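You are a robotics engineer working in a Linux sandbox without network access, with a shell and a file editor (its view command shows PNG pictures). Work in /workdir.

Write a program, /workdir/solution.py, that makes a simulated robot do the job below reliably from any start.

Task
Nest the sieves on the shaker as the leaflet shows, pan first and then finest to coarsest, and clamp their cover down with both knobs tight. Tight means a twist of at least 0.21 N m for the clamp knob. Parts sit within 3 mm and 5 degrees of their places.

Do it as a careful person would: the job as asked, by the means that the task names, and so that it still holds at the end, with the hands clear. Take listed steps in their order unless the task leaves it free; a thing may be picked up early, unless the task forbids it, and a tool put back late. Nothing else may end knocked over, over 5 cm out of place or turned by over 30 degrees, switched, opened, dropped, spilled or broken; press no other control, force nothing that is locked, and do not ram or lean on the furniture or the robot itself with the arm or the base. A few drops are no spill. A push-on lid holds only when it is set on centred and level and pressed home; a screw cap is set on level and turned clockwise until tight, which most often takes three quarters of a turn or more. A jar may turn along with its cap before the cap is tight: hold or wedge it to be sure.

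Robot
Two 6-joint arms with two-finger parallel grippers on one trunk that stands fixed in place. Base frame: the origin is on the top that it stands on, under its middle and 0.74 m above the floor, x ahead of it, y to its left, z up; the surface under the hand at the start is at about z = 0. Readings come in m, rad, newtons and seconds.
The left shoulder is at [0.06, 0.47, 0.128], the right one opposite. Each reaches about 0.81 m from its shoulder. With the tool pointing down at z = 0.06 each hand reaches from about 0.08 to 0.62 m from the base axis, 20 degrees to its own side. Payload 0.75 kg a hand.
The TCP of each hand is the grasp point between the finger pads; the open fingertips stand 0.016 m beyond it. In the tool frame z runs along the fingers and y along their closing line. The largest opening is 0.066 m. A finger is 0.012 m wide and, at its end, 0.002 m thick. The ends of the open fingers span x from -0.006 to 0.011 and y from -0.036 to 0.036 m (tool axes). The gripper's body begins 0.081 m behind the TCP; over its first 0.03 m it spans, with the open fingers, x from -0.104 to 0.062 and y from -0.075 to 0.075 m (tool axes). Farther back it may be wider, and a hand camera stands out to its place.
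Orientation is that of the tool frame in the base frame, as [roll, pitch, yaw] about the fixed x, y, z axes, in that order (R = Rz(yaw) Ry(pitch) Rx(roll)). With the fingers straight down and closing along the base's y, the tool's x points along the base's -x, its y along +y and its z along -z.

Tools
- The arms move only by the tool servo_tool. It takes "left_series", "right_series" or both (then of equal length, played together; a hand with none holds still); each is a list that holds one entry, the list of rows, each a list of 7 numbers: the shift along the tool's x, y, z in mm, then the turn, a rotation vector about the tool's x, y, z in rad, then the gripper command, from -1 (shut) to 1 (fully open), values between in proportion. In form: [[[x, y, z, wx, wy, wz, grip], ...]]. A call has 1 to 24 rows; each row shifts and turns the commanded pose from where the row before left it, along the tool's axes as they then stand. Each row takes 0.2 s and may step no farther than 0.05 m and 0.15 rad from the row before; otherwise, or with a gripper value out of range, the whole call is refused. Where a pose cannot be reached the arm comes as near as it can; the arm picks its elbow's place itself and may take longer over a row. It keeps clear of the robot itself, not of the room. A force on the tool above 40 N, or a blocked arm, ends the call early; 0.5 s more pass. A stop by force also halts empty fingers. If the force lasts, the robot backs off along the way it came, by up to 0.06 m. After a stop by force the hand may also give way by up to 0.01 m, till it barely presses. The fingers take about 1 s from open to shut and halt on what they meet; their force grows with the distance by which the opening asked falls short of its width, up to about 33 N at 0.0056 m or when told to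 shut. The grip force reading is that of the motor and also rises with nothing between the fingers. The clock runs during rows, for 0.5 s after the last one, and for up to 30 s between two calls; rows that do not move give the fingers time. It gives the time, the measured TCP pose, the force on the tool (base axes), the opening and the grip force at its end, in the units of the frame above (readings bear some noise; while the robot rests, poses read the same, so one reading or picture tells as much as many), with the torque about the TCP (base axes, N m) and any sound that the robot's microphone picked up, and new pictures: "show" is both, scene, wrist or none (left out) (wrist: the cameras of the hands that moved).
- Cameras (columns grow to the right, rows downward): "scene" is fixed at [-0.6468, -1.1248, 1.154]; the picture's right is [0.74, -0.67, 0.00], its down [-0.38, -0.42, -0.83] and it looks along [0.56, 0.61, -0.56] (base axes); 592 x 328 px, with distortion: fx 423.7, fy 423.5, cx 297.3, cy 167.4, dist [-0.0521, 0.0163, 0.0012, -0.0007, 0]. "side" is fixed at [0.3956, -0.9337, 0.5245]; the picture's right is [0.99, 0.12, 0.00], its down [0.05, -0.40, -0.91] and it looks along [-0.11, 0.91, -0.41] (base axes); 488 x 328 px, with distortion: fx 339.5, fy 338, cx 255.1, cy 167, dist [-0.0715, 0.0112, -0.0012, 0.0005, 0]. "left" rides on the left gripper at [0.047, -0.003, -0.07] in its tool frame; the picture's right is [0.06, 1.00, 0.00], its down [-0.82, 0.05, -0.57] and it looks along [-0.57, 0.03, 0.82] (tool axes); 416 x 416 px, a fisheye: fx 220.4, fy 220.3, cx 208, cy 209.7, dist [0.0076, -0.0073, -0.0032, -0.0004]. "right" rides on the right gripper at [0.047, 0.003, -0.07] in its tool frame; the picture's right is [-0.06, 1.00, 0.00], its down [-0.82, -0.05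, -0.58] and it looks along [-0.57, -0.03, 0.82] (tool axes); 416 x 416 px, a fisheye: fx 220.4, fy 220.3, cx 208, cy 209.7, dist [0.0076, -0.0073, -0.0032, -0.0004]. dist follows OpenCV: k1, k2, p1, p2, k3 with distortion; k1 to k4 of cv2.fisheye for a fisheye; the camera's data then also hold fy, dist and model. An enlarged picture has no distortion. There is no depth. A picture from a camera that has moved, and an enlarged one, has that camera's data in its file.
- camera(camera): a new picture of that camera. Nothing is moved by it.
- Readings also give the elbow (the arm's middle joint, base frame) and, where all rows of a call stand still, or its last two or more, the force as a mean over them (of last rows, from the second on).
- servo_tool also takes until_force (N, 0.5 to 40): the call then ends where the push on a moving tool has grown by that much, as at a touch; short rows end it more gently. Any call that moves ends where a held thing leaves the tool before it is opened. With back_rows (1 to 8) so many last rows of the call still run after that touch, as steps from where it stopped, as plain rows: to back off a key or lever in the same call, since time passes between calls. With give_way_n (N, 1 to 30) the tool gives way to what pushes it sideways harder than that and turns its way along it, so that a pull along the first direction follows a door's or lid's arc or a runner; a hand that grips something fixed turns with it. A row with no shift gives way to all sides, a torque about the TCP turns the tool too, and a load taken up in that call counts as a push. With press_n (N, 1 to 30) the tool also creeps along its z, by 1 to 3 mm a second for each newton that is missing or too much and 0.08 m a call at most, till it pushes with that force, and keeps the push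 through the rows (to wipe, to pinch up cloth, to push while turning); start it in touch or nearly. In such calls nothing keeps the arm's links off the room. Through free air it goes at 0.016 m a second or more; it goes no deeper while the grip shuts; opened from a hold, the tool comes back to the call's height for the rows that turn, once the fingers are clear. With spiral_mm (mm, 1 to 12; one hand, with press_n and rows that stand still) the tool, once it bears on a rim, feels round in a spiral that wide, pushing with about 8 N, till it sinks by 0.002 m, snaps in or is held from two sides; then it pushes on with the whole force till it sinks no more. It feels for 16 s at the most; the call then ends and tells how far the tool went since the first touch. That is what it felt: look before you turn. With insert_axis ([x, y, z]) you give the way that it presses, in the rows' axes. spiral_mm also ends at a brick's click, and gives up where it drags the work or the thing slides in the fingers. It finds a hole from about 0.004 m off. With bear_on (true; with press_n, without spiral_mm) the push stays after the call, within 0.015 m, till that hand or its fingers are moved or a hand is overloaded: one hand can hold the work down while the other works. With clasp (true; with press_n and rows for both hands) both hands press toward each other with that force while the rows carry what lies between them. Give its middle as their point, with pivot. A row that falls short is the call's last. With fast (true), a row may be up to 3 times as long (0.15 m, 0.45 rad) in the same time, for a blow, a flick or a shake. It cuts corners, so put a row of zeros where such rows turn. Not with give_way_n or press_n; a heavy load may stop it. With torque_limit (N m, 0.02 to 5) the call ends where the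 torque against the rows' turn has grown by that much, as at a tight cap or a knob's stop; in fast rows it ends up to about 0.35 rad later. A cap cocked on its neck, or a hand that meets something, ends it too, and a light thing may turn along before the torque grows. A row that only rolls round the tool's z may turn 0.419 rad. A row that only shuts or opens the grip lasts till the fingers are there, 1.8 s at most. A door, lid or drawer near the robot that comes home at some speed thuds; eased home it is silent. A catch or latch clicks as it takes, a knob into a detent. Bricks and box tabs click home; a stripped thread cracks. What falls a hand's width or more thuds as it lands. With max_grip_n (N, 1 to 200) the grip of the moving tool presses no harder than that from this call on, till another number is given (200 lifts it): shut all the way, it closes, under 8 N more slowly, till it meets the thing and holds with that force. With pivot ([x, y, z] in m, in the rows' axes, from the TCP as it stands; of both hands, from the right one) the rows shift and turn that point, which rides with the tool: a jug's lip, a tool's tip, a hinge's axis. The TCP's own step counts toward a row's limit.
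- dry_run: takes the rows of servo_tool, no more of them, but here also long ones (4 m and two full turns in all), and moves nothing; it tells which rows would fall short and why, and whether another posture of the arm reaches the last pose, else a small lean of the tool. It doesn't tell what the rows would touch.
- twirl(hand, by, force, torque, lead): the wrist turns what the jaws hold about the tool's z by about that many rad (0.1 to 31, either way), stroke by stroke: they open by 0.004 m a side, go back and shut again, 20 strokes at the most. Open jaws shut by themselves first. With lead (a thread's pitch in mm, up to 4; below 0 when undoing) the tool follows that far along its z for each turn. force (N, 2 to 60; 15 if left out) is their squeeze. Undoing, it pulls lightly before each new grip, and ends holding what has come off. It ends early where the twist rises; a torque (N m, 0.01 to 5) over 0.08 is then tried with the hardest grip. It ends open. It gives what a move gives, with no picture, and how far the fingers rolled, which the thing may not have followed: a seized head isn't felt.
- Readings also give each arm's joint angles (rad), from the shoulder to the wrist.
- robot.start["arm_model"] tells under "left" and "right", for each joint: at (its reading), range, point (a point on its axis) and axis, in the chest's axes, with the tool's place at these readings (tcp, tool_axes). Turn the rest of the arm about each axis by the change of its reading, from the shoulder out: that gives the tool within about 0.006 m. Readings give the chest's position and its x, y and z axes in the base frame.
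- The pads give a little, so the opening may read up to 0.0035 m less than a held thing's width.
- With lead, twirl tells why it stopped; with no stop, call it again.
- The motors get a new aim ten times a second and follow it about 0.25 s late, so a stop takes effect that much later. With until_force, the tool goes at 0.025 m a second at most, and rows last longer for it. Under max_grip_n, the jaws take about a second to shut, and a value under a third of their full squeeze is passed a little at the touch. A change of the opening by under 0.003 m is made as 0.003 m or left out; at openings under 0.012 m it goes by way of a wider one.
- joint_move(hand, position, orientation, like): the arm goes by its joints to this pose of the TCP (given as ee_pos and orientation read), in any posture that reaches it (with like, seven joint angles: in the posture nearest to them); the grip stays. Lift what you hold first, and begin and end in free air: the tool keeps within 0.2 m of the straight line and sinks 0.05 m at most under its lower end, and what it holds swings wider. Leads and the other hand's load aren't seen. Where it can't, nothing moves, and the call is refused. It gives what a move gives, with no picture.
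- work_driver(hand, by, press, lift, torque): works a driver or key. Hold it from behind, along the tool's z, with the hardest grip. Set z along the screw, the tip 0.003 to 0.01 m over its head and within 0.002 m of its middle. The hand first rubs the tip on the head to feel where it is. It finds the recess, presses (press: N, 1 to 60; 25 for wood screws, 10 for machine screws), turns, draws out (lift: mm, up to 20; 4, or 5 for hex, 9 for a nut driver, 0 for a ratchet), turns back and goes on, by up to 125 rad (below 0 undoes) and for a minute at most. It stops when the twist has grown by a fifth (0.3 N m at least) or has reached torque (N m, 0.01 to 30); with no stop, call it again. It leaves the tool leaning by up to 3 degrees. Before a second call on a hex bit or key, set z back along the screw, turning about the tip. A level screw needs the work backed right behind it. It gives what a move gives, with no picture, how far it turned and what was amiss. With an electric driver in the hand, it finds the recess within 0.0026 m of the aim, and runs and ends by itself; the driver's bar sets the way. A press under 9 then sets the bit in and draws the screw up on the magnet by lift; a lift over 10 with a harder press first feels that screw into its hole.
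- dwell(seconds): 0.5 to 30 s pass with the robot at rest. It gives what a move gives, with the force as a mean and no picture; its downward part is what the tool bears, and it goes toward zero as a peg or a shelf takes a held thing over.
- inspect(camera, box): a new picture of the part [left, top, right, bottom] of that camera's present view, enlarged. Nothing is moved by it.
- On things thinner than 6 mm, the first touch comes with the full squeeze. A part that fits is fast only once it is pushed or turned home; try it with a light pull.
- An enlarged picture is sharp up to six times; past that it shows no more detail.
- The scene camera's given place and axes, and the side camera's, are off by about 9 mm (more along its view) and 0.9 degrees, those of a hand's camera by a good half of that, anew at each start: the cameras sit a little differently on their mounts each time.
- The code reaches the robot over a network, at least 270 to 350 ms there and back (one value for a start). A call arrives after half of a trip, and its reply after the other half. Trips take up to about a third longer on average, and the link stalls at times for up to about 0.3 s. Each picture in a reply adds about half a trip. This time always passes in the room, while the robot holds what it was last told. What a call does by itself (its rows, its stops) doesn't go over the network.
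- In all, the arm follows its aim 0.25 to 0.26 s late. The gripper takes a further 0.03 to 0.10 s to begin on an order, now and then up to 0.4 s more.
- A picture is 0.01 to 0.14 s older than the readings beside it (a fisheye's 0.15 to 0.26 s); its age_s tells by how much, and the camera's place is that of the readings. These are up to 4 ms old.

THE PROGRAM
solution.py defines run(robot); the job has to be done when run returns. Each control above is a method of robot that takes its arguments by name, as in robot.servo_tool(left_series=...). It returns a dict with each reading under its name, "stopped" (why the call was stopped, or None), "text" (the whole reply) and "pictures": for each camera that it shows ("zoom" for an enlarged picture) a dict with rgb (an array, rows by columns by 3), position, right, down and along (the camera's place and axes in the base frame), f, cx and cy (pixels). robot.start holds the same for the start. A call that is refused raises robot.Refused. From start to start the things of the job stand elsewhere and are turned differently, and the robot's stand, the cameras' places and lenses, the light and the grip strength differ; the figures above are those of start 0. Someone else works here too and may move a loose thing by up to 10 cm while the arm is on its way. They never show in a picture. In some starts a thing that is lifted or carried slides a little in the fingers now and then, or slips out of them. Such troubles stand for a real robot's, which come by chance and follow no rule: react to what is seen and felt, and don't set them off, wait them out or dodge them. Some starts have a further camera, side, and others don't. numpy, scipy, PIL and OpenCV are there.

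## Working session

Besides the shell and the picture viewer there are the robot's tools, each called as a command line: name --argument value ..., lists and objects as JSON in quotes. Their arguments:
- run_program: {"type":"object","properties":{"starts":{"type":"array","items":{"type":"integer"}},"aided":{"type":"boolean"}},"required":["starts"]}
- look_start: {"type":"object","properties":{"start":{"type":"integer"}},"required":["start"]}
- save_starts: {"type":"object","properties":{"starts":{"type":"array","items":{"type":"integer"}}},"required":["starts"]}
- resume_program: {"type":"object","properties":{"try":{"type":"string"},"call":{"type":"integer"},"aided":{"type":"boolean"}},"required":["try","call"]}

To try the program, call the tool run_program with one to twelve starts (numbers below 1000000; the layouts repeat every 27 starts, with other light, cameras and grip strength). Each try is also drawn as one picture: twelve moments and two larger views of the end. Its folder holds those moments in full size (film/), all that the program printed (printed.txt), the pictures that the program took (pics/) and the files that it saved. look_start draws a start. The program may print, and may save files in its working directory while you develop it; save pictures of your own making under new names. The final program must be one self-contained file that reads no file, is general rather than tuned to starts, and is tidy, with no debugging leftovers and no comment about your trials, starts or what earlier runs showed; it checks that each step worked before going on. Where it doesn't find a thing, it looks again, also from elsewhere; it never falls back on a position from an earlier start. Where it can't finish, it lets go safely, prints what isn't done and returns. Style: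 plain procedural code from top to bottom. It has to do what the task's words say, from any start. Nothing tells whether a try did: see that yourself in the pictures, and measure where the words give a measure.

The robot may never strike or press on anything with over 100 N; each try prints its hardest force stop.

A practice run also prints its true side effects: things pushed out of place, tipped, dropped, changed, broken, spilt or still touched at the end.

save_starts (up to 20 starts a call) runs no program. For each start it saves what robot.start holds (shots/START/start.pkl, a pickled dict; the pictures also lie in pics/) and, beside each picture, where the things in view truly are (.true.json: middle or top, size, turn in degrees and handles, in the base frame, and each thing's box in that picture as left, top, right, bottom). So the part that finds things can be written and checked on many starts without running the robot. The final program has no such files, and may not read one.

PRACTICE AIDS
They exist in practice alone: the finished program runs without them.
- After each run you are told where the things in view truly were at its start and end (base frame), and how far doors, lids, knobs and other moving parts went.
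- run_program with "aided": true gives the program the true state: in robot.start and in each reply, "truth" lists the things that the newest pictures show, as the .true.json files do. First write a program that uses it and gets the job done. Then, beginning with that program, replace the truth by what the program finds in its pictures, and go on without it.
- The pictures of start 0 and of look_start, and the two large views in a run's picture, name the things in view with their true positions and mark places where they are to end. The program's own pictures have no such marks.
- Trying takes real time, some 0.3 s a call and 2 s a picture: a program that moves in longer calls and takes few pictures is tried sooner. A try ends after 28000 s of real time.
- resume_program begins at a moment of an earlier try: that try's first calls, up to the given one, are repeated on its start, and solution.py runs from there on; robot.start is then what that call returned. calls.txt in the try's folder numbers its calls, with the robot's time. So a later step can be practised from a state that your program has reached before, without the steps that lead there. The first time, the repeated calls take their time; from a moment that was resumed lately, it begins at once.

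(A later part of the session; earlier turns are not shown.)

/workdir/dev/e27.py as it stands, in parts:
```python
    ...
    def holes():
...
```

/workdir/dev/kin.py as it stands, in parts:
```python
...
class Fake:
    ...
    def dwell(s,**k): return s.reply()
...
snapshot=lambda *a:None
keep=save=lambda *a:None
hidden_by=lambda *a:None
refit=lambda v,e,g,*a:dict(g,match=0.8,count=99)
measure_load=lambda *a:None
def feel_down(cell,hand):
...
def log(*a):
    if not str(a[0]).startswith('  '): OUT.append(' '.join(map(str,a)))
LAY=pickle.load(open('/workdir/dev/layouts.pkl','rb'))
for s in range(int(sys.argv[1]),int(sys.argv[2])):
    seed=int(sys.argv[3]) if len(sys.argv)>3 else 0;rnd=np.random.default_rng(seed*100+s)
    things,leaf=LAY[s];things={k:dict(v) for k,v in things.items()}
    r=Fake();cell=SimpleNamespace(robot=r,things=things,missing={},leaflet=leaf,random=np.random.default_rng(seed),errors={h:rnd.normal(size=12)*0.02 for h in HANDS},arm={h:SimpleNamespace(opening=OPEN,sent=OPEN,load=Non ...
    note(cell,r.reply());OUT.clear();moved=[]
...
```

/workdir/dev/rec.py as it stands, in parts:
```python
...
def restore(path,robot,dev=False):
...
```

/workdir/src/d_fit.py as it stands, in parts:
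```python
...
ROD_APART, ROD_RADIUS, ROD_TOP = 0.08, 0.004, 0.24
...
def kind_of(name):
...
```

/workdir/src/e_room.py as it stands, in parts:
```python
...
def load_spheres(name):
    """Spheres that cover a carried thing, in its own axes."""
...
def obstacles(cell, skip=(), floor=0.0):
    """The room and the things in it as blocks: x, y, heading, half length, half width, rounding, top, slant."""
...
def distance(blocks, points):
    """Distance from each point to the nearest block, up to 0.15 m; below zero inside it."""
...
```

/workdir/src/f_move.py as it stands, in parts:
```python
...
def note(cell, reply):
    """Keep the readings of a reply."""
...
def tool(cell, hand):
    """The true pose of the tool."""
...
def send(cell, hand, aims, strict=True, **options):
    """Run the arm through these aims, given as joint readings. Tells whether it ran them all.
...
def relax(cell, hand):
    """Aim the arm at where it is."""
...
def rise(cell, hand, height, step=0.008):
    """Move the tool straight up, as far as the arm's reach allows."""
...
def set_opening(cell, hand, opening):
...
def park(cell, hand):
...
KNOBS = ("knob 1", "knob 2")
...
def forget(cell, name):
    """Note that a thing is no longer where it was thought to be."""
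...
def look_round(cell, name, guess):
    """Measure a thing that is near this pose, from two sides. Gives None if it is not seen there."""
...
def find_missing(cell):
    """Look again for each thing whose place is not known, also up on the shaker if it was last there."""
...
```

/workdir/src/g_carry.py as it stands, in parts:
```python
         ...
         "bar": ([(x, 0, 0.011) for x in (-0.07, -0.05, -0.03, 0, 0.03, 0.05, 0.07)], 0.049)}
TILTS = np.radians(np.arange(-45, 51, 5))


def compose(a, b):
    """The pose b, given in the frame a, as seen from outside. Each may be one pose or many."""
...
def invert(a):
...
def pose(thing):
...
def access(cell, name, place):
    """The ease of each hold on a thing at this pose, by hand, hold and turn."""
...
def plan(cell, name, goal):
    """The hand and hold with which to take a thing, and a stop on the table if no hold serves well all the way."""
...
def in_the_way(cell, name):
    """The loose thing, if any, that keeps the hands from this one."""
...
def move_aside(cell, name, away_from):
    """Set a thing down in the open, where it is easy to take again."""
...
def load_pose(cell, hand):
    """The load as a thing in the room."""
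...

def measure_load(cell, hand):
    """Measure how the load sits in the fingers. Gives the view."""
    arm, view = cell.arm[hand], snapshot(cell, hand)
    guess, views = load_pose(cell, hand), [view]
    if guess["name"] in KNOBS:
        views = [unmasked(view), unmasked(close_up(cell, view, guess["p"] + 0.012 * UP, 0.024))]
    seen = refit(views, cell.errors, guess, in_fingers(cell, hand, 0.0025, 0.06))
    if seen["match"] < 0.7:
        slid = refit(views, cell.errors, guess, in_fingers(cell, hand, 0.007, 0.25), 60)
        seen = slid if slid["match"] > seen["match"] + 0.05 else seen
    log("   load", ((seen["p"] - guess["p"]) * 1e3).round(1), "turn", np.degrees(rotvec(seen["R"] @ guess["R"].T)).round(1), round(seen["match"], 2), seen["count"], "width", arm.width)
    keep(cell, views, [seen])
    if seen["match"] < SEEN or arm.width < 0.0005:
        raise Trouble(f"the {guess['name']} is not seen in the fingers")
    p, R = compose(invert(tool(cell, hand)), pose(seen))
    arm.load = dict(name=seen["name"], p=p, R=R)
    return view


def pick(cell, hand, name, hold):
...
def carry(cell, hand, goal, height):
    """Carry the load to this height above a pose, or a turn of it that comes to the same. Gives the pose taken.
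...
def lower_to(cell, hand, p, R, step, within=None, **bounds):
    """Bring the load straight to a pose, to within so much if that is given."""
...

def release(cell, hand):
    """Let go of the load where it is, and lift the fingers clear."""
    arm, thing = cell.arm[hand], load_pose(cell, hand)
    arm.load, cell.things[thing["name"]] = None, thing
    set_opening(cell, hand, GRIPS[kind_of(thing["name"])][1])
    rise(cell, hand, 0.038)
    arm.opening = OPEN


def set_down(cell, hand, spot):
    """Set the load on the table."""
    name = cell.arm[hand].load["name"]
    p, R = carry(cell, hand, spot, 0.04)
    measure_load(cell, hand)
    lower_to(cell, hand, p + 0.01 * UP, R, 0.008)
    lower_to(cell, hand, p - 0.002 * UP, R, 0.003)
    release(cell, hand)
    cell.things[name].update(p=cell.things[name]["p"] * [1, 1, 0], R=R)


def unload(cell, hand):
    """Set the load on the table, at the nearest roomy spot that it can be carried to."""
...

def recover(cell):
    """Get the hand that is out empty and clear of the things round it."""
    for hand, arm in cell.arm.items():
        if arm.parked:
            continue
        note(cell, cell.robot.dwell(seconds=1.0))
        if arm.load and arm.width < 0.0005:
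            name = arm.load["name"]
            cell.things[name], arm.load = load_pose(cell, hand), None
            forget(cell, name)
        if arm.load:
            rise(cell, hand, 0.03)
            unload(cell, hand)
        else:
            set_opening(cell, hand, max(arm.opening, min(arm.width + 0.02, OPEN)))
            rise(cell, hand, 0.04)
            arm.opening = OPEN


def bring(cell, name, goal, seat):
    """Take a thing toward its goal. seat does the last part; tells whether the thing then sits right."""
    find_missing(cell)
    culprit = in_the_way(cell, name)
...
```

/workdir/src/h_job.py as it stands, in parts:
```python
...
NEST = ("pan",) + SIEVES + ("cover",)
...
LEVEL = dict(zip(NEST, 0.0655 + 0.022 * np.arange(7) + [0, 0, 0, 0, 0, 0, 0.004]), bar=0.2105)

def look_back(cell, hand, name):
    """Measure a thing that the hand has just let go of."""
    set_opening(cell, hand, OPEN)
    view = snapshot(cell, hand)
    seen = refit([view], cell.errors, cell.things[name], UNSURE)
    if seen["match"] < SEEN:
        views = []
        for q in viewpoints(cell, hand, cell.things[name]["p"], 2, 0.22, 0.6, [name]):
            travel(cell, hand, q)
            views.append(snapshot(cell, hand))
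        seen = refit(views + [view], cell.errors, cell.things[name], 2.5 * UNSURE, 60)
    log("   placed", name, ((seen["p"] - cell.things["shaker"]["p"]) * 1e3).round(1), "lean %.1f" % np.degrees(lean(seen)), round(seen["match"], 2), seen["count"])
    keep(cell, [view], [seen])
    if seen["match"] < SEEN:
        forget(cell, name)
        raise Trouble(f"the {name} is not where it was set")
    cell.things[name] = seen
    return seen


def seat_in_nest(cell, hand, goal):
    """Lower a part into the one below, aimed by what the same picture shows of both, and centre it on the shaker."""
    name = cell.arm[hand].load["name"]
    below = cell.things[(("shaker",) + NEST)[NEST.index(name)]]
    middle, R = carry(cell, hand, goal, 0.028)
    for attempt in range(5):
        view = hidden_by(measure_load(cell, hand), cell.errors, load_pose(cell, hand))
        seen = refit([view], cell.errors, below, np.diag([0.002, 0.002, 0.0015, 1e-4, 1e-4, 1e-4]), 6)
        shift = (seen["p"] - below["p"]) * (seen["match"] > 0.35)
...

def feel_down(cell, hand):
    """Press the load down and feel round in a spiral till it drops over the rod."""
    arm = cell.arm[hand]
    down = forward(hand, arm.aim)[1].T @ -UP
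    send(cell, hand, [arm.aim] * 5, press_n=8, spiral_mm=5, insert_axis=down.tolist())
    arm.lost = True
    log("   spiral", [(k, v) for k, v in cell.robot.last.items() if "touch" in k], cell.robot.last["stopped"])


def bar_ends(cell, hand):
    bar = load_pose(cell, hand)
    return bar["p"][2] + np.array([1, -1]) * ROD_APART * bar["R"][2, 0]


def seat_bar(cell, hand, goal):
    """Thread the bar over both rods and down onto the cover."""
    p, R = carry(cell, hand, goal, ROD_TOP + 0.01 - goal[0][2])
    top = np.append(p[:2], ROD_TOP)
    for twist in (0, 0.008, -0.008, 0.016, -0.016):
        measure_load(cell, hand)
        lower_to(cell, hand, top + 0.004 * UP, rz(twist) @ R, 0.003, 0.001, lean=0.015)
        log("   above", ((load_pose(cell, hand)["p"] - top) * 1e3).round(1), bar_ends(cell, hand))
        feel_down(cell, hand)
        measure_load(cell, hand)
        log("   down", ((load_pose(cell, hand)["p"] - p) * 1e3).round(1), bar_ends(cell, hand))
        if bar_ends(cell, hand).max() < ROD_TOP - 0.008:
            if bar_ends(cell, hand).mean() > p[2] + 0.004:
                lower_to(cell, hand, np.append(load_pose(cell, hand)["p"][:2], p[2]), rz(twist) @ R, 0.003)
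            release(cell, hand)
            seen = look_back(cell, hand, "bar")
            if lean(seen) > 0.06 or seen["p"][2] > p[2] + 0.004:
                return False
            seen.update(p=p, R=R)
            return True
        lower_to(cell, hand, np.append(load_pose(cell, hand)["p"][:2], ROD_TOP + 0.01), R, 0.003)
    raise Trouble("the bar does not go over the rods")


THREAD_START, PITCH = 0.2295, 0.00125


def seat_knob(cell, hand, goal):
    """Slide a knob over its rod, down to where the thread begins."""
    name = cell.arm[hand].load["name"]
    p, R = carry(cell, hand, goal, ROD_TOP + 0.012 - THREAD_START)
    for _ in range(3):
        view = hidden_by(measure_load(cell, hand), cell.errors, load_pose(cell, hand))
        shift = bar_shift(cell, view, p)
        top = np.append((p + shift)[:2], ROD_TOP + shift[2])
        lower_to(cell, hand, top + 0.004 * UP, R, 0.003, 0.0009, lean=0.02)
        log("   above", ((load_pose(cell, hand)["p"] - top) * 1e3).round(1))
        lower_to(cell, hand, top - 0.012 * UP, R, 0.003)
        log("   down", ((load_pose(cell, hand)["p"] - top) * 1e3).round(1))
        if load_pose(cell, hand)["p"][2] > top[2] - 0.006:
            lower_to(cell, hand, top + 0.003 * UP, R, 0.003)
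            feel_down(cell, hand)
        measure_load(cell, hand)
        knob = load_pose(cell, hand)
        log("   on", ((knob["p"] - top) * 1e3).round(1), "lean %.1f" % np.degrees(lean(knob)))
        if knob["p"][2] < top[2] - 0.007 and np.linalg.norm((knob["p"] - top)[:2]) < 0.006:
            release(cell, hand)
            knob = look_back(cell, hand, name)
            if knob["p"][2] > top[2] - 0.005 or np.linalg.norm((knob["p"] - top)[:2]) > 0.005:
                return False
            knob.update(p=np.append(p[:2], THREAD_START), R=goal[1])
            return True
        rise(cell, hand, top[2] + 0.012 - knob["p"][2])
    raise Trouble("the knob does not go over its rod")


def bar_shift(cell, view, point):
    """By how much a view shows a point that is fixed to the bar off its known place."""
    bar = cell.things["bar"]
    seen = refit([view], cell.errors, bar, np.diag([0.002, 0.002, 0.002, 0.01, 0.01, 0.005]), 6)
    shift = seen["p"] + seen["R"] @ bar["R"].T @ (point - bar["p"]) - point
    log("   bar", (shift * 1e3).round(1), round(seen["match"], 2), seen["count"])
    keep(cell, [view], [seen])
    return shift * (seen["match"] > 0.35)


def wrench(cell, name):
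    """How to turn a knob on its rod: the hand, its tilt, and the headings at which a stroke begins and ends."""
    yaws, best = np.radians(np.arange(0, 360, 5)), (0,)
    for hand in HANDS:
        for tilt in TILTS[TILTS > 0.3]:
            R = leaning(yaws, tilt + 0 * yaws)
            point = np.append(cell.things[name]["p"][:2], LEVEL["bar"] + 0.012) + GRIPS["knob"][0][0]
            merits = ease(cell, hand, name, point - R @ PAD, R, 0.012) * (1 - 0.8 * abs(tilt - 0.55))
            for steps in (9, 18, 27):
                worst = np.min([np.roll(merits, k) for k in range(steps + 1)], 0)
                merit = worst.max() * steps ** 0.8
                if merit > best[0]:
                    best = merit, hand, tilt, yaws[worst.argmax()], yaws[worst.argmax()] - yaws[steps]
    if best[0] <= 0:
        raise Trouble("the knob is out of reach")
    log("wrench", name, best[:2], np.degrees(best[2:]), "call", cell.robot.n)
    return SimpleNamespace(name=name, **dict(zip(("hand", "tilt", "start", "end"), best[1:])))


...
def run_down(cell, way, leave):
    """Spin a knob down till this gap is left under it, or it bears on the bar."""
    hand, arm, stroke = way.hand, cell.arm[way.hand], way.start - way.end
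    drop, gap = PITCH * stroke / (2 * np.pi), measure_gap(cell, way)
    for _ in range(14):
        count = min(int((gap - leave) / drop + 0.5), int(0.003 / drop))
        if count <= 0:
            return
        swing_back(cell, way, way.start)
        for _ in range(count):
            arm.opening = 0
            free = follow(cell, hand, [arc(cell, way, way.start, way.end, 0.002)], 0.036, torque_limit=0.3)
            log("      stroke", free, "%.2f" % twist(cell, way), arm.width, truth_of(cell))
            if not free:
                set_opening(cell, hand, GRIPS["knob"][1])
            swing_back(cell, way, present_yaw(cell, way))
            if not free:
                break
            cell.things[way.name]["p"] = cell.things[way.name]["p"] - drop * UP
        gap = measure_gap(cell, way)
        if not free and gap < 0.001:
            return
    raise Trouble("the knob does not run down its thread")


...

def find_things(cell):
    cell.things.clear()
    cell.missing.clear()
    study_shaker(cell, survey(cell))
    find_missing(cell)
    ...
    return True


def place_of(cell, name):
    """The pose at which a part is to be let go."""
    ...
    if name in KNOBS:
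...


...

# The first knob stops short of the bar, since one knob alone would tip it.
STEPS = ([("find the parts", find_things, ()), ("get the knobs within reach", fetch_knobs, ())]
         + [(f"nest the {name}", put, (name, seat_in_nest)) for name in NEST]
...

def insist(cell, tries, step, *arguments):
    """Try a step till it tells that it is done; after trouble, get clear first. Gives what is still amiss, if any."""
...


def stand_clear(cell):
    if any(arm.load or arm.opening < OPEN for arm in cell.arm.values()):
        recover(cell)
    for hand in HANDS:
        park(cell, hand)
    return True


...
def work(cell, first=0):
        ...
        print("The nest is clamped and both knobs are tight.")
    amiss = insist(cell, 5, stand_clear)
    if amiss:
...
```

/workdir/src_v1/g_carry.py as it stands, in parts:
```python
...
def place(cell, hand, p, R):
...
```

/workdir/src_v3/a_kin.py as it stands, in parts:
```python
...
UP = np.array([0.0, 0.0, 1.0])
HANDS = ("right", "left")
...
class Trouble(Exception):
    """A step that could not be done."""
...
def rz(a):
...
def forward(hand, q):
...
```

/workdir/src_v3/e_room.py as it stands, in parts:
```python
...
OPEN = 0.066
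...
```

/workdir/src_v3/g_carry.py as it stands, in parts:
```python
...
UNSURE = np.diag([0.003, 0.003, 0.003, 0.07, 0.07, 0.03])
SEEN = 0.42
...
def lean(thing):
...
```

```bash
cd /workdir && python - <<'EOF'
import re
g=open('src/g_carry.py').read()
i=g.index('def recover(cell):')
g=g[:i]
g=g.replace('''    p, R = carry(cell, hand, spot, 0.04)
    measure_load(cell, hand)
    lower_to(cell, hand, p + 0.01 * UP, R, 0.008)''','''    p, R = carry(cell, hand, spot, 0.04)
    measure_load(cell, hand, strict=False)
    lower_to(cell, hand, p + 0.01 * UP, R, 0.008)''')
g=g.replace('''def measure_load(cell, hand):
    """Measure how the load sits in the fingers. Gives the view."""''','''def measure_load(cell, hand, strict=True):
    """Measure how the load sits in the fingers. Gives the view. If strict, it must be seen as well as felt."""''')
g=g.replace('''    if seen["match"] < SEEN or arm.width < 0.0005:
        raise Trouble(f"the {guess['name']} is not seen in the fingers")
    p, R = compose(invert(tool(cell, hand)), pose(seen))
    arm.load = dict(name=seen["name"], p=p, R=R)
    return view''','''    if arm.width < EMPTY or (strict and seen["match"] < SEEN):
        raise Trouble(f"the {guess['name']} is not in the fingers as it should be")
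    if seen["match"] >= SEEN:
        p, R = compose(invert(tool(cell, hand)), pose(seen))
        arm.load = dict(name=seen["name"], p=p, R=R)
    return view''')
g=g.replace('''TILTS = np.radians(np.arange(-45, 51, 5))
''','''TILTS = np.radians(np.arange(-45, 51, 5))
EMPTY = 0.0005
''')
g+='''def let_down(cell, hand):
    """Lower the load straight onto what is under it, and let go."""
    load, drops = load_pose(cell, hand), np.arange(0, 0.5, 0.002)
    spheres = load_spheres(load["name"])
    middles = spheres[:, :3] @ load["R"].T + load["p"] - drops[:, None, None] * UP
    rests = (distance(obstacles(cell), middles) < spheres[:, 3]).any(1)
    lower_to(cell, hand, load["p"] - drops[rests.argmax()] * UP, load["R"], 0.005)
    release(cell, hand)


'''
open('src/g_carry.py','w').write(g)

h=open('src/h_job.py').read()
i=h.index('def look_back');j=h.index('def seat_in_nest')
h=h[:i].rstrip('\n')+'''
THREAD_START, PITCH = 0.2295, 0.00125
# How far from its place a part may be seen: aside, in height and in lean.
LEEWAY = {"pan": (0.0028, 0.005, 0.045), "sieve": (0.0028, 0.005, 0.045), "cover": (0.0028, 0.005, 0.045),
          "bar": (0.005, 0.006, 0.06), "knob": (0.006, 0.006, 0.2)}


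def place_of(cell, name):
    """The pose at which a part is to be let go."""
    shaker = cell.things["shaker"]
    if name in KNOBS:
        return shaker["p"] + shaker["R"] @ [0, (2 * KNOBS.index(name) - 1) * ROD_APART, THREAD_START], shaker["R"]
    return shaker["p"] + LEVEL[name] * UP, shaker["R"] @ rz(np.pi / 2)


def sits(cell, name):
    """Whether a part was seen in its place. If so, it is noted as level there."""
    thing, (p, R) = cell.things[name], place_of(cell, name)
    off = thing["p"] - p
    if (np.array([np.linalg.norm(off[:2]), abs(off[2]), lean(thing)]) > LEEWAY[kind_of(name)]).any():
        return False
    thing.update(p=p + off * [1, 1, 0] * (name in NEST), R=R)
    return True


def let_go(cell, hand):
    """Let go of a part on the shaker and look at it. Tells whether it sits right."""
    name = cell.arm[hand].load["name"]
    release(cell, hand)
    set_opening(cell, hand, OPEN)
    view = snapshot(cell, hand)
    seen = refit([view], cell.errors, cell.things[name], UNSURE)
    log("   placed", name, ((seen["p"] - place_of(cell, name)[0]) * 1e3).round(1), "lean %.1f" % np.degrees(lean(seen)), round(seen["match"], 2), seen["count"])
    keep(cell, [view], [seen])
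    if seen["match"] < SEEN:
        forget(cell, name)
        return False
    cell.things[name] = seen
    return sits(cell, name)


'''+h[j:]
h=h.replace('''            release(cell, hand)
            seen = look_back(cell, hand, name)
            if lean(seen) < 0.045 and seen["p"][2] < mouth[2] + 0.0035 and np.linalg.norm((seen["p"] - middle)[:2]) < 0.0028:
                seen.update(p=np.append(seen["p"][:2], middle[2]), R=goal[1])
                return True
            return False
''','''            return let_go(cell, hand)
''')
i=h.index('def feel_down');j=h.index('def bar_shift')
k=h.index('def wrench')
shift=h[j:k]
h=h[:i]+'''def feel_down(cell, hand):
    """Press the load on what has caught it and feel round in a spiral till it drops."""
    arm = cell.arm[hand]
    relax(cell, hand)
    down = forward(hand, arm.aim)[1].T @ -UP
    send(cell, hand, [arm.aim] * 5, strict=False, press_n=8, spiral_mm=5, insert_axis=down.tolist())
    arm.lost = True
    log("   spiral", [(k, v) for k, v in cell.robot.last.items() if "touch" in k], (cell.robot.last["stopped"] or "")[30:80])


def on_rods(cell, hand):
    """Whether the load has a rod through each of its holes."""
    load = load_pose(cell, hand)
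    aside = np.linalg.norm((load["p"] - place_of(cell, load["name"])[0])[:2])
    highest = load["p"][2] + (load["name"] == "bar") * ROD_APART * abs(load["R"][2, 0])
    log("   rods: aside %.1f middle %.1f highest %.1f" % (aside * 1e3, (load["p"][2] - ROD_TOP) * 1e3, (highest - ROD_TOP) * 1e3))
    return load["name"] not in NEST and aside < 0.008 and highest < ROD_TOP - 0.004


def thread_on(cell, hand, aim, R):
    """Lower the load over the tips of the rods, aimed at this point. If it does not go on, lift it again."""
    top = np.append(aim[:2], ROD_TOP)
    lower_to(cell, hand, top + 0.004 * UP, R, 0.003, 0.0009, lean=0.018)
    log("   above", ((load_pose(cell, hand)["p"] - top) * 1e3).round(1))
    lower_to(cell, hand, top - 0.012 * UP, R, 0.003)
    measure_load(cell, hand)
    if not on_rods(cell, hand):
        feel_down(cell, hand)
        measure_load(cell, hand)
    if on_rods(cell, hand):
        log("   on", ((load_pose(cell, hand)["p"] - top) * 1e3).round(1))
        return True
    lower_to(cell, hand, np.append(load_pose(cell, hand)["p"][:2], ROD_TOP + 0.011), R, 0.003)
    return False


def seat_bar(cell, hand, goal):
    """Thread the bar over both rods and down onto the cover."""
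    p, R = carry(cell, hand, goal, ROD_TOP + 0.01 - goal[0][2])
    for twist in (0, 0.008, -0.008, 0.016, -0.016):
        measure_load(cell, hand)
        if thread_on(cell, hand, p, rz(twist) @ R):
            lower_to(cell, hand, np.append(load_pose(cell, hand)["p"][:2], p[2] - 0.001), rz(twist) @ R, 0.003)
            log("   down", ((load_pose(cell, hand)["p"] - p) * 1e3).round(1))
            if load_pose(cell, hand)["p"][2] > p[2] + 0.012:
                feel_down(cell, hand)
            return let_go(cell, hand)
    raise Trouble("the bar does not go over the rods")


'''+shift+'''def seat_knob(cell, hand, goal):
    """Slide a knob over its rod, down to where the thread begins."""
    p, R = carry(cell, hand, goal, ROD_TOP + 0.012 - THREAD_START)
    for trust in (0.5, 0, 1, 0.5):
        view = hidden_by(measure_load(cell, hand), cell.errors, load_pose(cell, hand))
        if thread_on(cell, hand, p + trust * bar_shift(cell, view, p), R):
            return let_go(cell, hand)
    raise Trouble("the knob does not go over its rod")


'''+h[k:]
h=h.replace('0.036, torque_limit=0.3)','0.036, strict=False, torque_limit=0.3)')
i=h.index('def place_of(cell, name):',h.index('def find_things'));j=h.index('# The first knob stops')
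h=h[:i]+'''def fetch_clamp(cell):
    """Move the bar or a knob into the open now if it would be hard to get at with the nest in place."""
    find_missing(cell)
    later = SimpleNamespace(**dict(vars(cell), things={"shaker": cell.things["shaker"]}))
    for name in ("red", "bar"):
        later.things[name] = dict(zip(("p", "R"), place_of(cell, name)))
    for name in KNOBS + ("bar",):
        there = pose(cell.things[name])
        if access(later, name, there).max() < 0.004 and access(cell, name, there).max() > 0:
            move_aside(cell, name, cell.things["shaker"]["p"])
    return True


def put(cell, name, seat):
    """Take a part toward its place; seat does the last of it. Tells whether the part then sits right."""
    find_missing(cell)
    goal = place_of(cell, name)
    if np.linalg.norm(cell.things[name]["p"] - goal[0]) < 0.03:
        cell.things[name] = look_round(cell, name, cell.things[name]) or cell.things[name]
        if sits(cell, name):
            return True
    culprit = in_the_way(cell, name)
    if culprit:
        log("in the way", culprit)
        move_aside(cell, culprit, cell.things[name]["p"])
    hand, hold, stop = plan(cell, name, goal)
    pick(cell, hand, name, hold)
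    if stop:
        set_down(cell, hand, stop)
        return False
    return seat(cell, hand, goal)


'''+h[j:]
h=h.replace('("get the knobs within reach", fetch_knobs, ())','("get the clamp within reach", fetch_clamp, ())')
h=h.replace('''def insist(''','''def recover(cell):
    """Get the hand that is out empty and clear of the things round it."""
    for hand, arm in cell.arm.items():
        if arm.parked:
            continue
        note(cell, cell.robot.dwell(seconds=1.0))
        if arm.load and arm.width < EMPTY:
            name = arm.load["name"]
            cell.things[name], arm.load = load_pose(cell, hand), None
            forget(cell, name)
        if not arm.load:
            set_opening(cell, hand, max(arm.opening, min(arm.width + 0.02, OPEN)))
            rise(cell, hand, 0.04)
            arm.opening = OPEN
        elif on_rods(cell, hand):
            release(cell, hand)
        else:
            rise(cell, hand, 0.03)
            unload(cell, hand)


def insist(''')
h=h.replace('''def stand_clear(cell):
    if any(arm.load or arm.opening < OPEN for arm in cell.arm.values()):
        recover(cell)
    for hand in HANDS:
        park(cell, hand)
    return True
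''','''def empty_hands(cell):
    if any(arm.load or arm.opening < OPEN for arm in cell.arm.values()):
        recover(cell)
    return True


def stand_clear(cell):
    for hand in HANDS:
        if cell.arm[hand].load:
            let_down(cell, hand)
        park(cell, hand)
    return True
''')
h=h.replace('''    amiss = insist(cell, 5, stand_clear)''','''    insist(cell, 4, empty_hands)
    amiss = insist(cell, 5, stand_clear)''')
open('src/h_job.py','w').write(h)

k=open('dev/kin.py').read()
k=k.replace("missing={},leaflet","missing={},caution=0.0,leaflet").replace("measure_load=lambda *a:None","measure_load=lambda *a,**k:None")
k=k.replace("for s in range(int(sys.argv[1]),int(sys.argv[2])):","for s in [int(x) for x in sys.argv[1].split(',')] if ',' in sys.argv[1] else [s for s in range(int(sys.argv[1]),int(sys.argv[2])) if s in LAY]:")
k=k.replace("r=Fake();cell=SimpleNamespace(robot=r,","r=Fake();cell=SimpleNamespace(mount=MOUNT,robot=r,").replace("LAY=pickle.load","MOUNT=restore('/workdir/runs/029_start24/cell_0.pkl',None).mount\nLAY=pickle.load")
open('dev/kin.py','w').write(k)
EOF
./b.sh full; cd dev; (OMP_NUM_THREADS=1 timeout 560 python kin.py 2,4,24,26,15,13,12 0 0 > /tmp/k1.txt 2>&1 &  OMP_NUM_THREADS=1 timeout 560 python kin.py 0,1,3,5,6,7,8,9,10,11 0 0 > /tmp/k2.txt 2>&1; wait); cat /tmp/k1.txt /tmp/k2.txt
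```

```text
The nest is clamped and both knobs are tight.
2 cpu 11 rows 2471 stops ['orange right'] tilts [40, 40, 40, 35, 25, 25, 40, 25, 30, 40, 30, 35] 
     bar right merit 0.0038 tilt 40.0 stop None call 0 
The nest is clamped and both knobs are tight.
4 cpu 26 rows 2376 stops ['orange right'] tilts [35, 40, 40, 35, 25, 25, 30, 25, 25, 15, 40, 35] 
     knob 2 left merit 0.0023 tilt 35.0 stop None call 0 
The nest is clamped and both knobs are tight.
24 cpu 32 rows 2518 stops ['knob 2 left', 'bar right'] tilts [0, 40, 0, 30, 25, 40, 25, 30, 25, 25, 35, 30] 
     knob 2 left merit 0.0003 tilt 0.0 stop [ 0.3219 -0.1383  0.    ] call 0 
The nest is clamped and both knobs are tight.
26 cpu 15 rows 2380 stops [] tilts [40, 35, 40, 35, 25, 35, 25, 30, 40, 30, 25] 
The nest is clamped and both knobs are tight.
15 cpu 15 rows 2191 stops [] tilts [0, 5, 40, 15, 15, 25, 30, 25, 25, 45] 
The nest is clamped and both knobs are tight.
13 cpu 20 rows 2476 stops ['knob 1 left'] tilts [0, 10, 45, 20, 20, 30, 35, 5, 0, 40, 40] 
The nest is clamped and both knobs are tight.
12 cpu 19 rows 2353 stops ['knob 2 right'] tilts [35, 35, 25, 25, 35, 25, 25, 40, 30, 40, 25] 
     bar right merit 0.0063 tilt 40.0 stop None call 99 
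The nest is clamped and both knobs are tight.
0 cpu 12 rows 2432 stops ['bar left', 'knob 2 right'] tilts [40, 40, 40, 25, 40, 25, 30, 20, 30, 35, 35, 25] 
The nest is clamped and both knobs are tight.
1 cpu 14 rows 2381 stops ['knob 2 right'] tilts [40, 40, 35, 25, 35, 25, 30, 40, 30, 35, 25] 
The nest is clamped and both knobs are tight.
3 cpu 11 rows 2232 stops ['knob 2 right'] tilts [40, -5, 35, 25, 45, 25, 25, 25, 40, 25, 30] 
The nest is clamped and both knobs are tight.
5 cpu 12 rows 2352 stops ['knob 2 right'] tilts [40, 40, 30, 25, 40, 25, 30, 30, 30, 25, 25] 
The nest is clamped and both knobs are tight.
6 cpu 11 rows 2336 stops [] tilts [40, 40, 35, 25, 40, 25, 25, 25, 30, 30] 
The nest is clamped and both knobs are tight.
7 cpu 16 rows 2456 stops ['bar right', 'knob 2 right'] tilts [40, 40, 30, 30, 30, 30, 40, 25, 35, 25, 25, 25] 
The nest is clamped and both knobs are tight.
8 cpu 9 rows 2285 stops [] tilts [40, 40, 30, 30, 30, 30, 40, 30, 40, 25] 
The nest is clamped and both knobs are tight.
9 cpu 11 rows 2191 stops [] tilts [40, 40, 40, 25, 45, 25, 25, 35, 40, 25] 
The nest is clamped and both knobs are tight.
10 cpu 12 rows 2381 stops ['knob 2 right'] tilts [40, 40, 35, 25, 40, 25, 30, 25, 30, 35, 35] 
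The nest is clamped and both knobs are tight.
11 cpu 12 rows 2417 stops ['knob 2 right'] tilts [40, 40, 35, 25, 35, 30, 30, 40, 30, 25, 25] 
```

run_program --starts '[4,24,26,15,17,2,13,12]' --aided true

```text
start 4: the program ran to its end; ended at 1359 s after 660 calls; force stops 0; side effects: none; picture: runs/031_start4/film.png
truly, at the start (base frame, m): catch pan middle [0.502, -0.262, 0.015], turned 149.0 degrees; nesting sieve middle [0.233, 0.471, 0.015], turned 98.0 degrees; nesting sieve middle [0.338, -0.14, 0.015], turned 102.0 degrees; nesting sieve middle [0.437, 0.38, 0.015], turned -117.0 degrees; nesting sieve middle [0.329, -0.318, 0.015], turned -120.0 degrees; nesting sieve middle [0.246, 0.297, 0.015], turned -84.0 degrees; nest cover middle [0.396, 0.554, 0.015], turned -120.0 degrees; clamp bar middle [0.224, 0.131, 0.006], turned -22.0 degrees; clamp knob middle [0.493, -0.147, 0.011], turned 24.0 degrees; clamp knob middle [0.582, 0.05, 0.011], turned -33.0 degrees
truly, at the end (base frame, m): catch pan middle [0.436, 0.09, 0.082], turned 130.0 degrees; nesting sieve middle [0.436, 0.089, 0.104], turned -33.0 degrees; nesting sieve middle [0.436, 0.089, 0.126], turned 138.0 degrees; nesting sieve middle [0.435, 0.089, 0.148], turned -178.0 degrees; nesting sieve middle [0.435, 0.089, 0.17], turned -1.0 degrees; nesting sieve middle [0.435, 0.089, 0.192], turned -172.0 degrees; nest cover middle [0.435, 0.089, 0.216], turned 176.0 degrees; clamp bar middle [0.434, 0.091, 0.217], turned 90.0 degrees; clamp knob middle [0.435, 0.01, 0.233], turned 79.0 degrees; clamp knob middle [0.435, 0.17, 0.233], turned 131.0 degrees; leaflet middle [0.669, 0.359, 0.133], turned -92.0 degrees
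The nest is clamped and both knobs are tight.

start 24: the program ran to its end; ended at 1916 s after 764 calls; force stops 0; side effects: none; picture: runs/031_start24/film.png
truly, at the start (base frame, m): catch pan middle [0.485, -0.408, 0.015], turned 22.0 degrees; nesting sieve middle [0.286, 0.397, 0.015], turned -79.0 degrees; nesting sieve middle [0.213, -0.008, 0.015], turned -92.0 degrees; nesting sieve middle [0.434, 0.227, 0.015], turned 9.0 degrees; nesting sieve middle [0.341, -0.423, 0.015], turned -99.0 degrees; nesting sieve middle [0.264, 0.156, 0.015], turned -104.0 degrees; nest cover middle [0.479, 0.387, 0.015], turned -5.0 degrees; clamp bar middle [0.497, -0.196, 0.006], turned 166.0 degrees; clamp knob middle [0.42, -0.122, 0.011], turned 98.0 degrees; leaflet middle [0.677, 0.419, 0.133], turned -89.0 degrees
truly, at the end (base frame, m): catch pan middle [0.434, 0.041, 0.082], turned 97.0 degrees; nesting sieve middle [0.435, 0.041, 0.104], turned 165.0 degrees; nesting sieve middle [0.435, 0.041, 0.126], turned 44.0 degrees; nesting sieve middle [0.435, 0.042, 0.148], turned 44.0 degrees; nesting sieve middle [0.435, 0.042, 0.17], turned -16.0 degrees; nesting sieve middle [0.434, 0.042, 0.192], turned -82.0 degrees; nest cover middle [0.434, 0.043, 0.217], turned 38.0 degrees; clamp bar middle [0.436, 0.04, 0.221], turned -90.0 degrees; clamp knob middle [0.435, -0.04, 0.231], turned -108.0 degrees; clamp knob middle [0.42, 0.174, 0.014], turned -10.0 degrees; leaflet middle [0.677, 0.419, 0.133], turned -89.0 degrees
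Not done: run down knob 2, tighten the knobs (the knob is not seen on its rod).

start 26: the program ran to its end; ended at 1710 s after 838 calls; force stops 0; side effects: none; picture: runs/031_start26/film.png
truly, at the start (base frame, m): catch pan middle [0.519, -0.227, 0.015], turned 50.0 degrees; nesting sieve middle [0.26, 0.435, 0.015], turned 117.0 degrees; nesting sieve middle [0.369, -0.227, 0.015], turned -90.0 degrees; nesting sieve middle [0.454, 0.289, 0.015], turned 150.0 degrees; nesting sieve middle [0.18, -0.26, 0.015], turned -67.0 degrees; nesting sieve middle [0.272, 0.159, 0.015], turned -89.0 degrees; nest cover middle [0.445, 0.449, 0.015], turned -107.0 degrees; clamp bar middle [0.209, -0.005, 0.006], turned -62.0 degrees; clamp knob middle [0.167, -0.142, 0.011], turned -50.0 degrees; clamp knob middle [0.6, 0.017, 0.011], turned -126.0 degrees; leaflet middle [0.665, 0.4, 0.133], turned -88.0 degrees
truly, at the end (base frame, m): catch pan middle [0.435, 0.04, 0.082], turned 51.0 degrees; nesting sieve middle [0.435, 0.039, 0.104], turned 14.0 degrees; nesting sieve middle [0.435, 0.039, 0.126], turned -46.0 degrees; nesting sieve middle [0.435, 0.04, 0.148], turned 106.0 degrees; nesting sieve middle [0.435, 0.04, 0.17], turned -153.0 degrees; nesting sieve middle [0.435, 0.04, 0.191], turned -66.0 degrees; nest cover middle [0.435, 0.039, 0.216], turned -166.0 degrees; clamp bar middle [0.436, 0.04, 0.216], turned -90.0 degrees; clamp knob middle [0.435, -0.04, 0.232], turned -21.0 degrees; clamp knob middle [0.435, 0.12, 0.233], turned -120.0 degrees; leaflet middle [0.665, 0.4, 0.133], turned -88.0 degrees
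The nest is clamped and both knobs are tight.

start 15: the program ran to its end; ended at 1257 s after 573 calls; force stops 0; side effects: none; picture: runs/031_start15/film.png
truly, at the start (base frame, m): catch pan middle [0.461, -0.278, 0.015], turned -118.0 degrees; nesting sieve middle [0.153, 0.309, 0.015], turned 12.0 degrees; nesting sieve middle [0.122, 0.023, 0.015], turned 80.0 degrees; nesting sieve middle [0.407, 0.211, 0.015], turned -175.0 degrees; nesting sieve middle [0.16, -0.305, 0.015], turned 108.0 degrees; nesting sieve middle [0.149, 0.177, 0.015], turned -4.0 degrees; nest cover middle [0.375, 0.388, 0.015], turned -146.0 degrees; clamp bar middle [0.248, 0.042, 0.006], turned -95.0 degrees; clamp knob middle [0.326, -0.175, 0.011], turned -76.0 degrees; clamp knob middle [0.418, -0.165, 0.011], turned -60.0 degrees; leaflet middle [0.616, 0.312, 0.133], turned -92.0 degrees
truly, at the end (base frame, m): catch pan middle [0.385, -0.01, 0.082], turned -20.0 degrees; nesting sieve middle [0.385, -0.01, 0.104], turned -134.0 degrees; nesting sieve middle [0.385, -0.011, 0.126], turned -143.0 degrees; nesting sieve middle [0.385, -0.01, 0.148], turned -175.0 degrees; nesting sieve middle [0.385, -0.01, 0.17], turned -78.0 degrees; nesting sieve middle [0.385, -0.01, 0.192], turned 61.0 degrees; nest cover middle [0.385, -0.01, 0.216], turned -149.0 degrees; clamp bar middle [0.386, -0.011, 0.217], turned -90.0 degrees; clamp knob middle [0.385, -0.09, 0.233], turned -178.0 degrees; clamp knob middle [0.385, 0.07, 0.233], turned -172.0 degrees; leaflet middle [0.616, 0.312, 0.133], turned -92.0 degrees
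The nest is clamped and both knobs are tight.

start 17: the program ran to its end; ended at 1440 s after 667 calls; force stops 0; side effects: none; picture: runs/031_start17/film.png
truly, at the start (base frame, m): catch pan middle [0.617, -0.175, 0.015], turned 174.0 degrees; nesting sieve middle [0.262, 0.543, 0.015], turned 88.0 degrees; nesting sieve middle [0.318, -0.114, 0.015], turned -46.0 degrees; nesting sieve middle [0.429, 0.286, 0.015], turned -77.0 degrees; nesting sieve middle [0.104, -0.21, 0.015], turned -64.0 degrees; nesting sieve middle [0.162, 0.329, 0.015], turned 141.0 degrees; nest cover middle [0.433, 0.462, 0.015], turned -99.0 degrees; clamp bar middle [0.265, 0.081, 0.006], turned 122.0 degrees; clamp knob middle [0.436, -0.061, 0.011], turned 100.0 degrees; clamp knob middle [0.591, -0.012, 0.011], turned 54.0 degrees
truly, at the end (base frame, m): catch pan middle [0.435, 0.09, 0.082], turned 155.0 degrees; nesting sieve middle [0.435, 0.09, 0.104], turned -110.0 degrees; nesting sieve middle [0.435, 0.089, 0.126], turned 38.0 degrees; nesting sieve middle [0.435, 0.089, 0.148], turned -32.0 degrees; nesting sieve middle [0.435, 0.088, 0.17], turned 176.0 degrees; nesting sieve middle [0.435, 0.088, 0.192], turned 7.0 degrees; nest cover middle [0.435, 0.089, 0.216], turned -114.0 degrees; clamp bar middle [0.436, 0.091, 0.217], turned 90.0 degrees; clamp knob middle [0.435, 0.01, 0.233], turned -4.0 degrees; clamp knob middle [0.435, 0.17, 0.233], turned -25.0 degrees; leaflet middle [0.623, 0.47, 0.133], turned -91.0 degrees
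The nest is clamped and both knobs are tight.

start 2: the program ran to its end; ended at 1338 s after 590 calls; force stops 0; side effects: none; picture: runs/031_start2/film.png
truly, at the start (base frame, m): catch pan middle [0.424, -0.344, 0.015], turned 169.0 degrees; nesting sieve middle [0.215, 0.396, 0.015], turned -128.0 degrees; nesting sieve middle [0.243, -0.128, 0.015], turned -161.0 degrees; nesting sieve middle [0.422, 0.236, 0.015], turned 123.0 degrees; nesting sieve middle [0.133, -0.297, 0.015], turned 86.0 degrees; nesting sieve middle [0.162, 0.179, 0.015], turned 43.0 degrees; nest cover middle [0.412, 0.459, 0.015], turned -115.0 degrees; clamp bar middle [0.587, -0.004, 0.006], turned -101.0 degrees; clamp knob middle [0.166, -0.007, 0.011], turned -115.0 degrees; clamp knob middle [0.556, -0.169, 0.011], turned -59.0 degrees; leaflet middle [0.654, 0.342, 0.133], turned -84.0 degrees
truly, at the end (base frame, m): catch pan middle [0.436, 0.041, 0.082], turned -135.0 degrees; nesting sieve middle [0.435, 0.041, 0.104], turned 131.0 degrees; nesting sieve middle [0.435, 0.04, 0.126], turned 129.0 degrees; nesting sieve middle [0.436, 0.04, 0.148], turned 169.0 degrees; nesting sieve middle [0.435, 0.039, 0.17], turned 85.0 degrees; nesting sieve middle [0.435, 0.039, 0.192], turned 111.0 degrees; nest cover middle [0.435, 0.039, 0.216], turned -84.0 degrees; clamp bar middle [0.435, 0.041, 0.216], turned -90.0 degrees; clamp knob middle [0.435, 0.12, 0.233], turned 153.0 degrees; clamp knob middle [0.435, -0.04, 0.233], turned -91.0 degrees; leaflet middle [0.654, 0.342, 0.133], turned -84.0 degrees
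The nest is clamped and both knobs are tight.

start 13: the program ran to its end; ended at 1450 s after 664 calls; force stops 0; side effects: none; picture: runs/031_start13/film.png
truly, at the start (base frame, m): catch pan middle [0.455, -0.241, 0.015], turned 34.0 degrees; nesting sieve middle [0.204, 0.359, 0.015], turned -69.0 degrees; nesting sieve middle [0.002, -0.158, 0.015], turned -97.0 degrees; nesting sieve middle [0.29, 0.152, 0.015], turned 3.0 degrees; nesting sieve middle [0.334, -0.431, 0.015], turned 41.0 degrees; nesting sieve middle [0.07, 0.176, 0.015], turned -81.0 degrees; nest cover middle [0.372, 0.349, 0.015], turned 143.0 degrees; clamp bar middle [0.215, -0.262, 0.006], turned -95.0 degrees; clamp knob middle [0.078, 0.083, 0.011], turned -167.0 degrees; clamp knob middle [0.453, 0.033, 0.011], turned -88.0 degrees; leaflet middle [0.561, 0.339, 0.133], turned -89.0 degrees
truly, at the end (base frame, m): catch pan middle [0.335, -0.06, 0.082], turned 55.0 degrees; nesting sieve middle [0.335, -0.06, 0.104], turned 112.0 degrees; nesting sieve middle [0.335, -0.061, 0.126], turned -95.0 degrees; nesting sieve middle [0.336, -0.06, 0.148], turned 14.0 degrees; nesting sieve middle [0.335, -0.06, 0.17], turned 88.0 degrees; nesting sieve middle [0.335, -0.06, 0.192], turned 10.0 degrees; nest cover middle [0.335, -0.061, 0.216], turned 144.0 degrees; clamp bar middle [0.334, -0.059, 0.216], turned -90.0 degrees; clamp knob middle [0.335, 0.02, 0.233], turned 46.0 degrees; clamp knob middle [0.335, -0.14, 0.233], turned -178.0 degrees; leaflet middle [0.561, 0.339, 0.133], turned -89.0 degrees
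The nest is clamped and both knobs are tight.

start 12: the program ran to its end; ended at 1142 s after 642 calls; force stops 1, the hardest at 40 N; side effects: none; picture: runs/031_start12/film.png
truly, at the start (base frame, m): catch pan middle [0.582, -0.23, 0.015], turned 23.0 degrees; nesting sieve middle [0.194, 0.355, 0.015], turned -104.0 degrees; nesting sieve middle [0.148, -0.168, 0.015], turned 143.0 degrees; nesting sieve middle [0.411, 0.233, 0.015], turned 168.0 degrees; nesting sieve middle [0.244, -0.385, 0.015], turned -30.0 degrees; nesting sieve middle [0.201, 0.213, 0.015], turned 6.0 degrees; nest cover middle [0.37, 0.443, 0.015], turned -67.0 degrees; clamp bar middle [0.119, 0.025, 0.006], turned 110.0 degrees; clamp knob middle [0.333, -0.121, 0.011], turned -165.0 degrees; clamp knob middle [0.571, -0.091, 0.011], turned -48.0 degrees
truly, at the end (base frame, m): catch pan middle [0.385, 0.04, 0.082], turned 78.0 degrees; nesting sieve middle [0.384, 0.04, 0.104], turned 155.0 degrees; nesting sieve middle [0.384, 0.039, 0.126], turned 30.0 degrees; nesting sieve middle [0.384, 0.04, 0.148], turned -175.0 degrees; nesting sieve middle [0.384, 0.041, 0.17], turned 96.0 degrees; nesting sieve middle [0.384, 0.042, 0.192], turned 76.0 degrees; nest cover middle [0.384, 0.041, 0.217], turned 163.0 degrees; clamp bar middle [0.379, 0.039, 0.234], turned 94.0 degrees; clamp knob middle [0.333, -0.121, 0.011], turned -165.0 degrees; clamp knob middle [0.571, -0.091, 0.011], turned -48.0 degrees; leaflet middle [0.599, 0.381, 0.133], turned -89.0 degrees
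Not done: lay the bar, put on knob 1, put on knob 2, run down knob 1, run down knob 2, tighten the knobs (the left arm fell short: stopped in row 5 (left hand): the held thing left the tool; the commanded pose is now the measured one).
```

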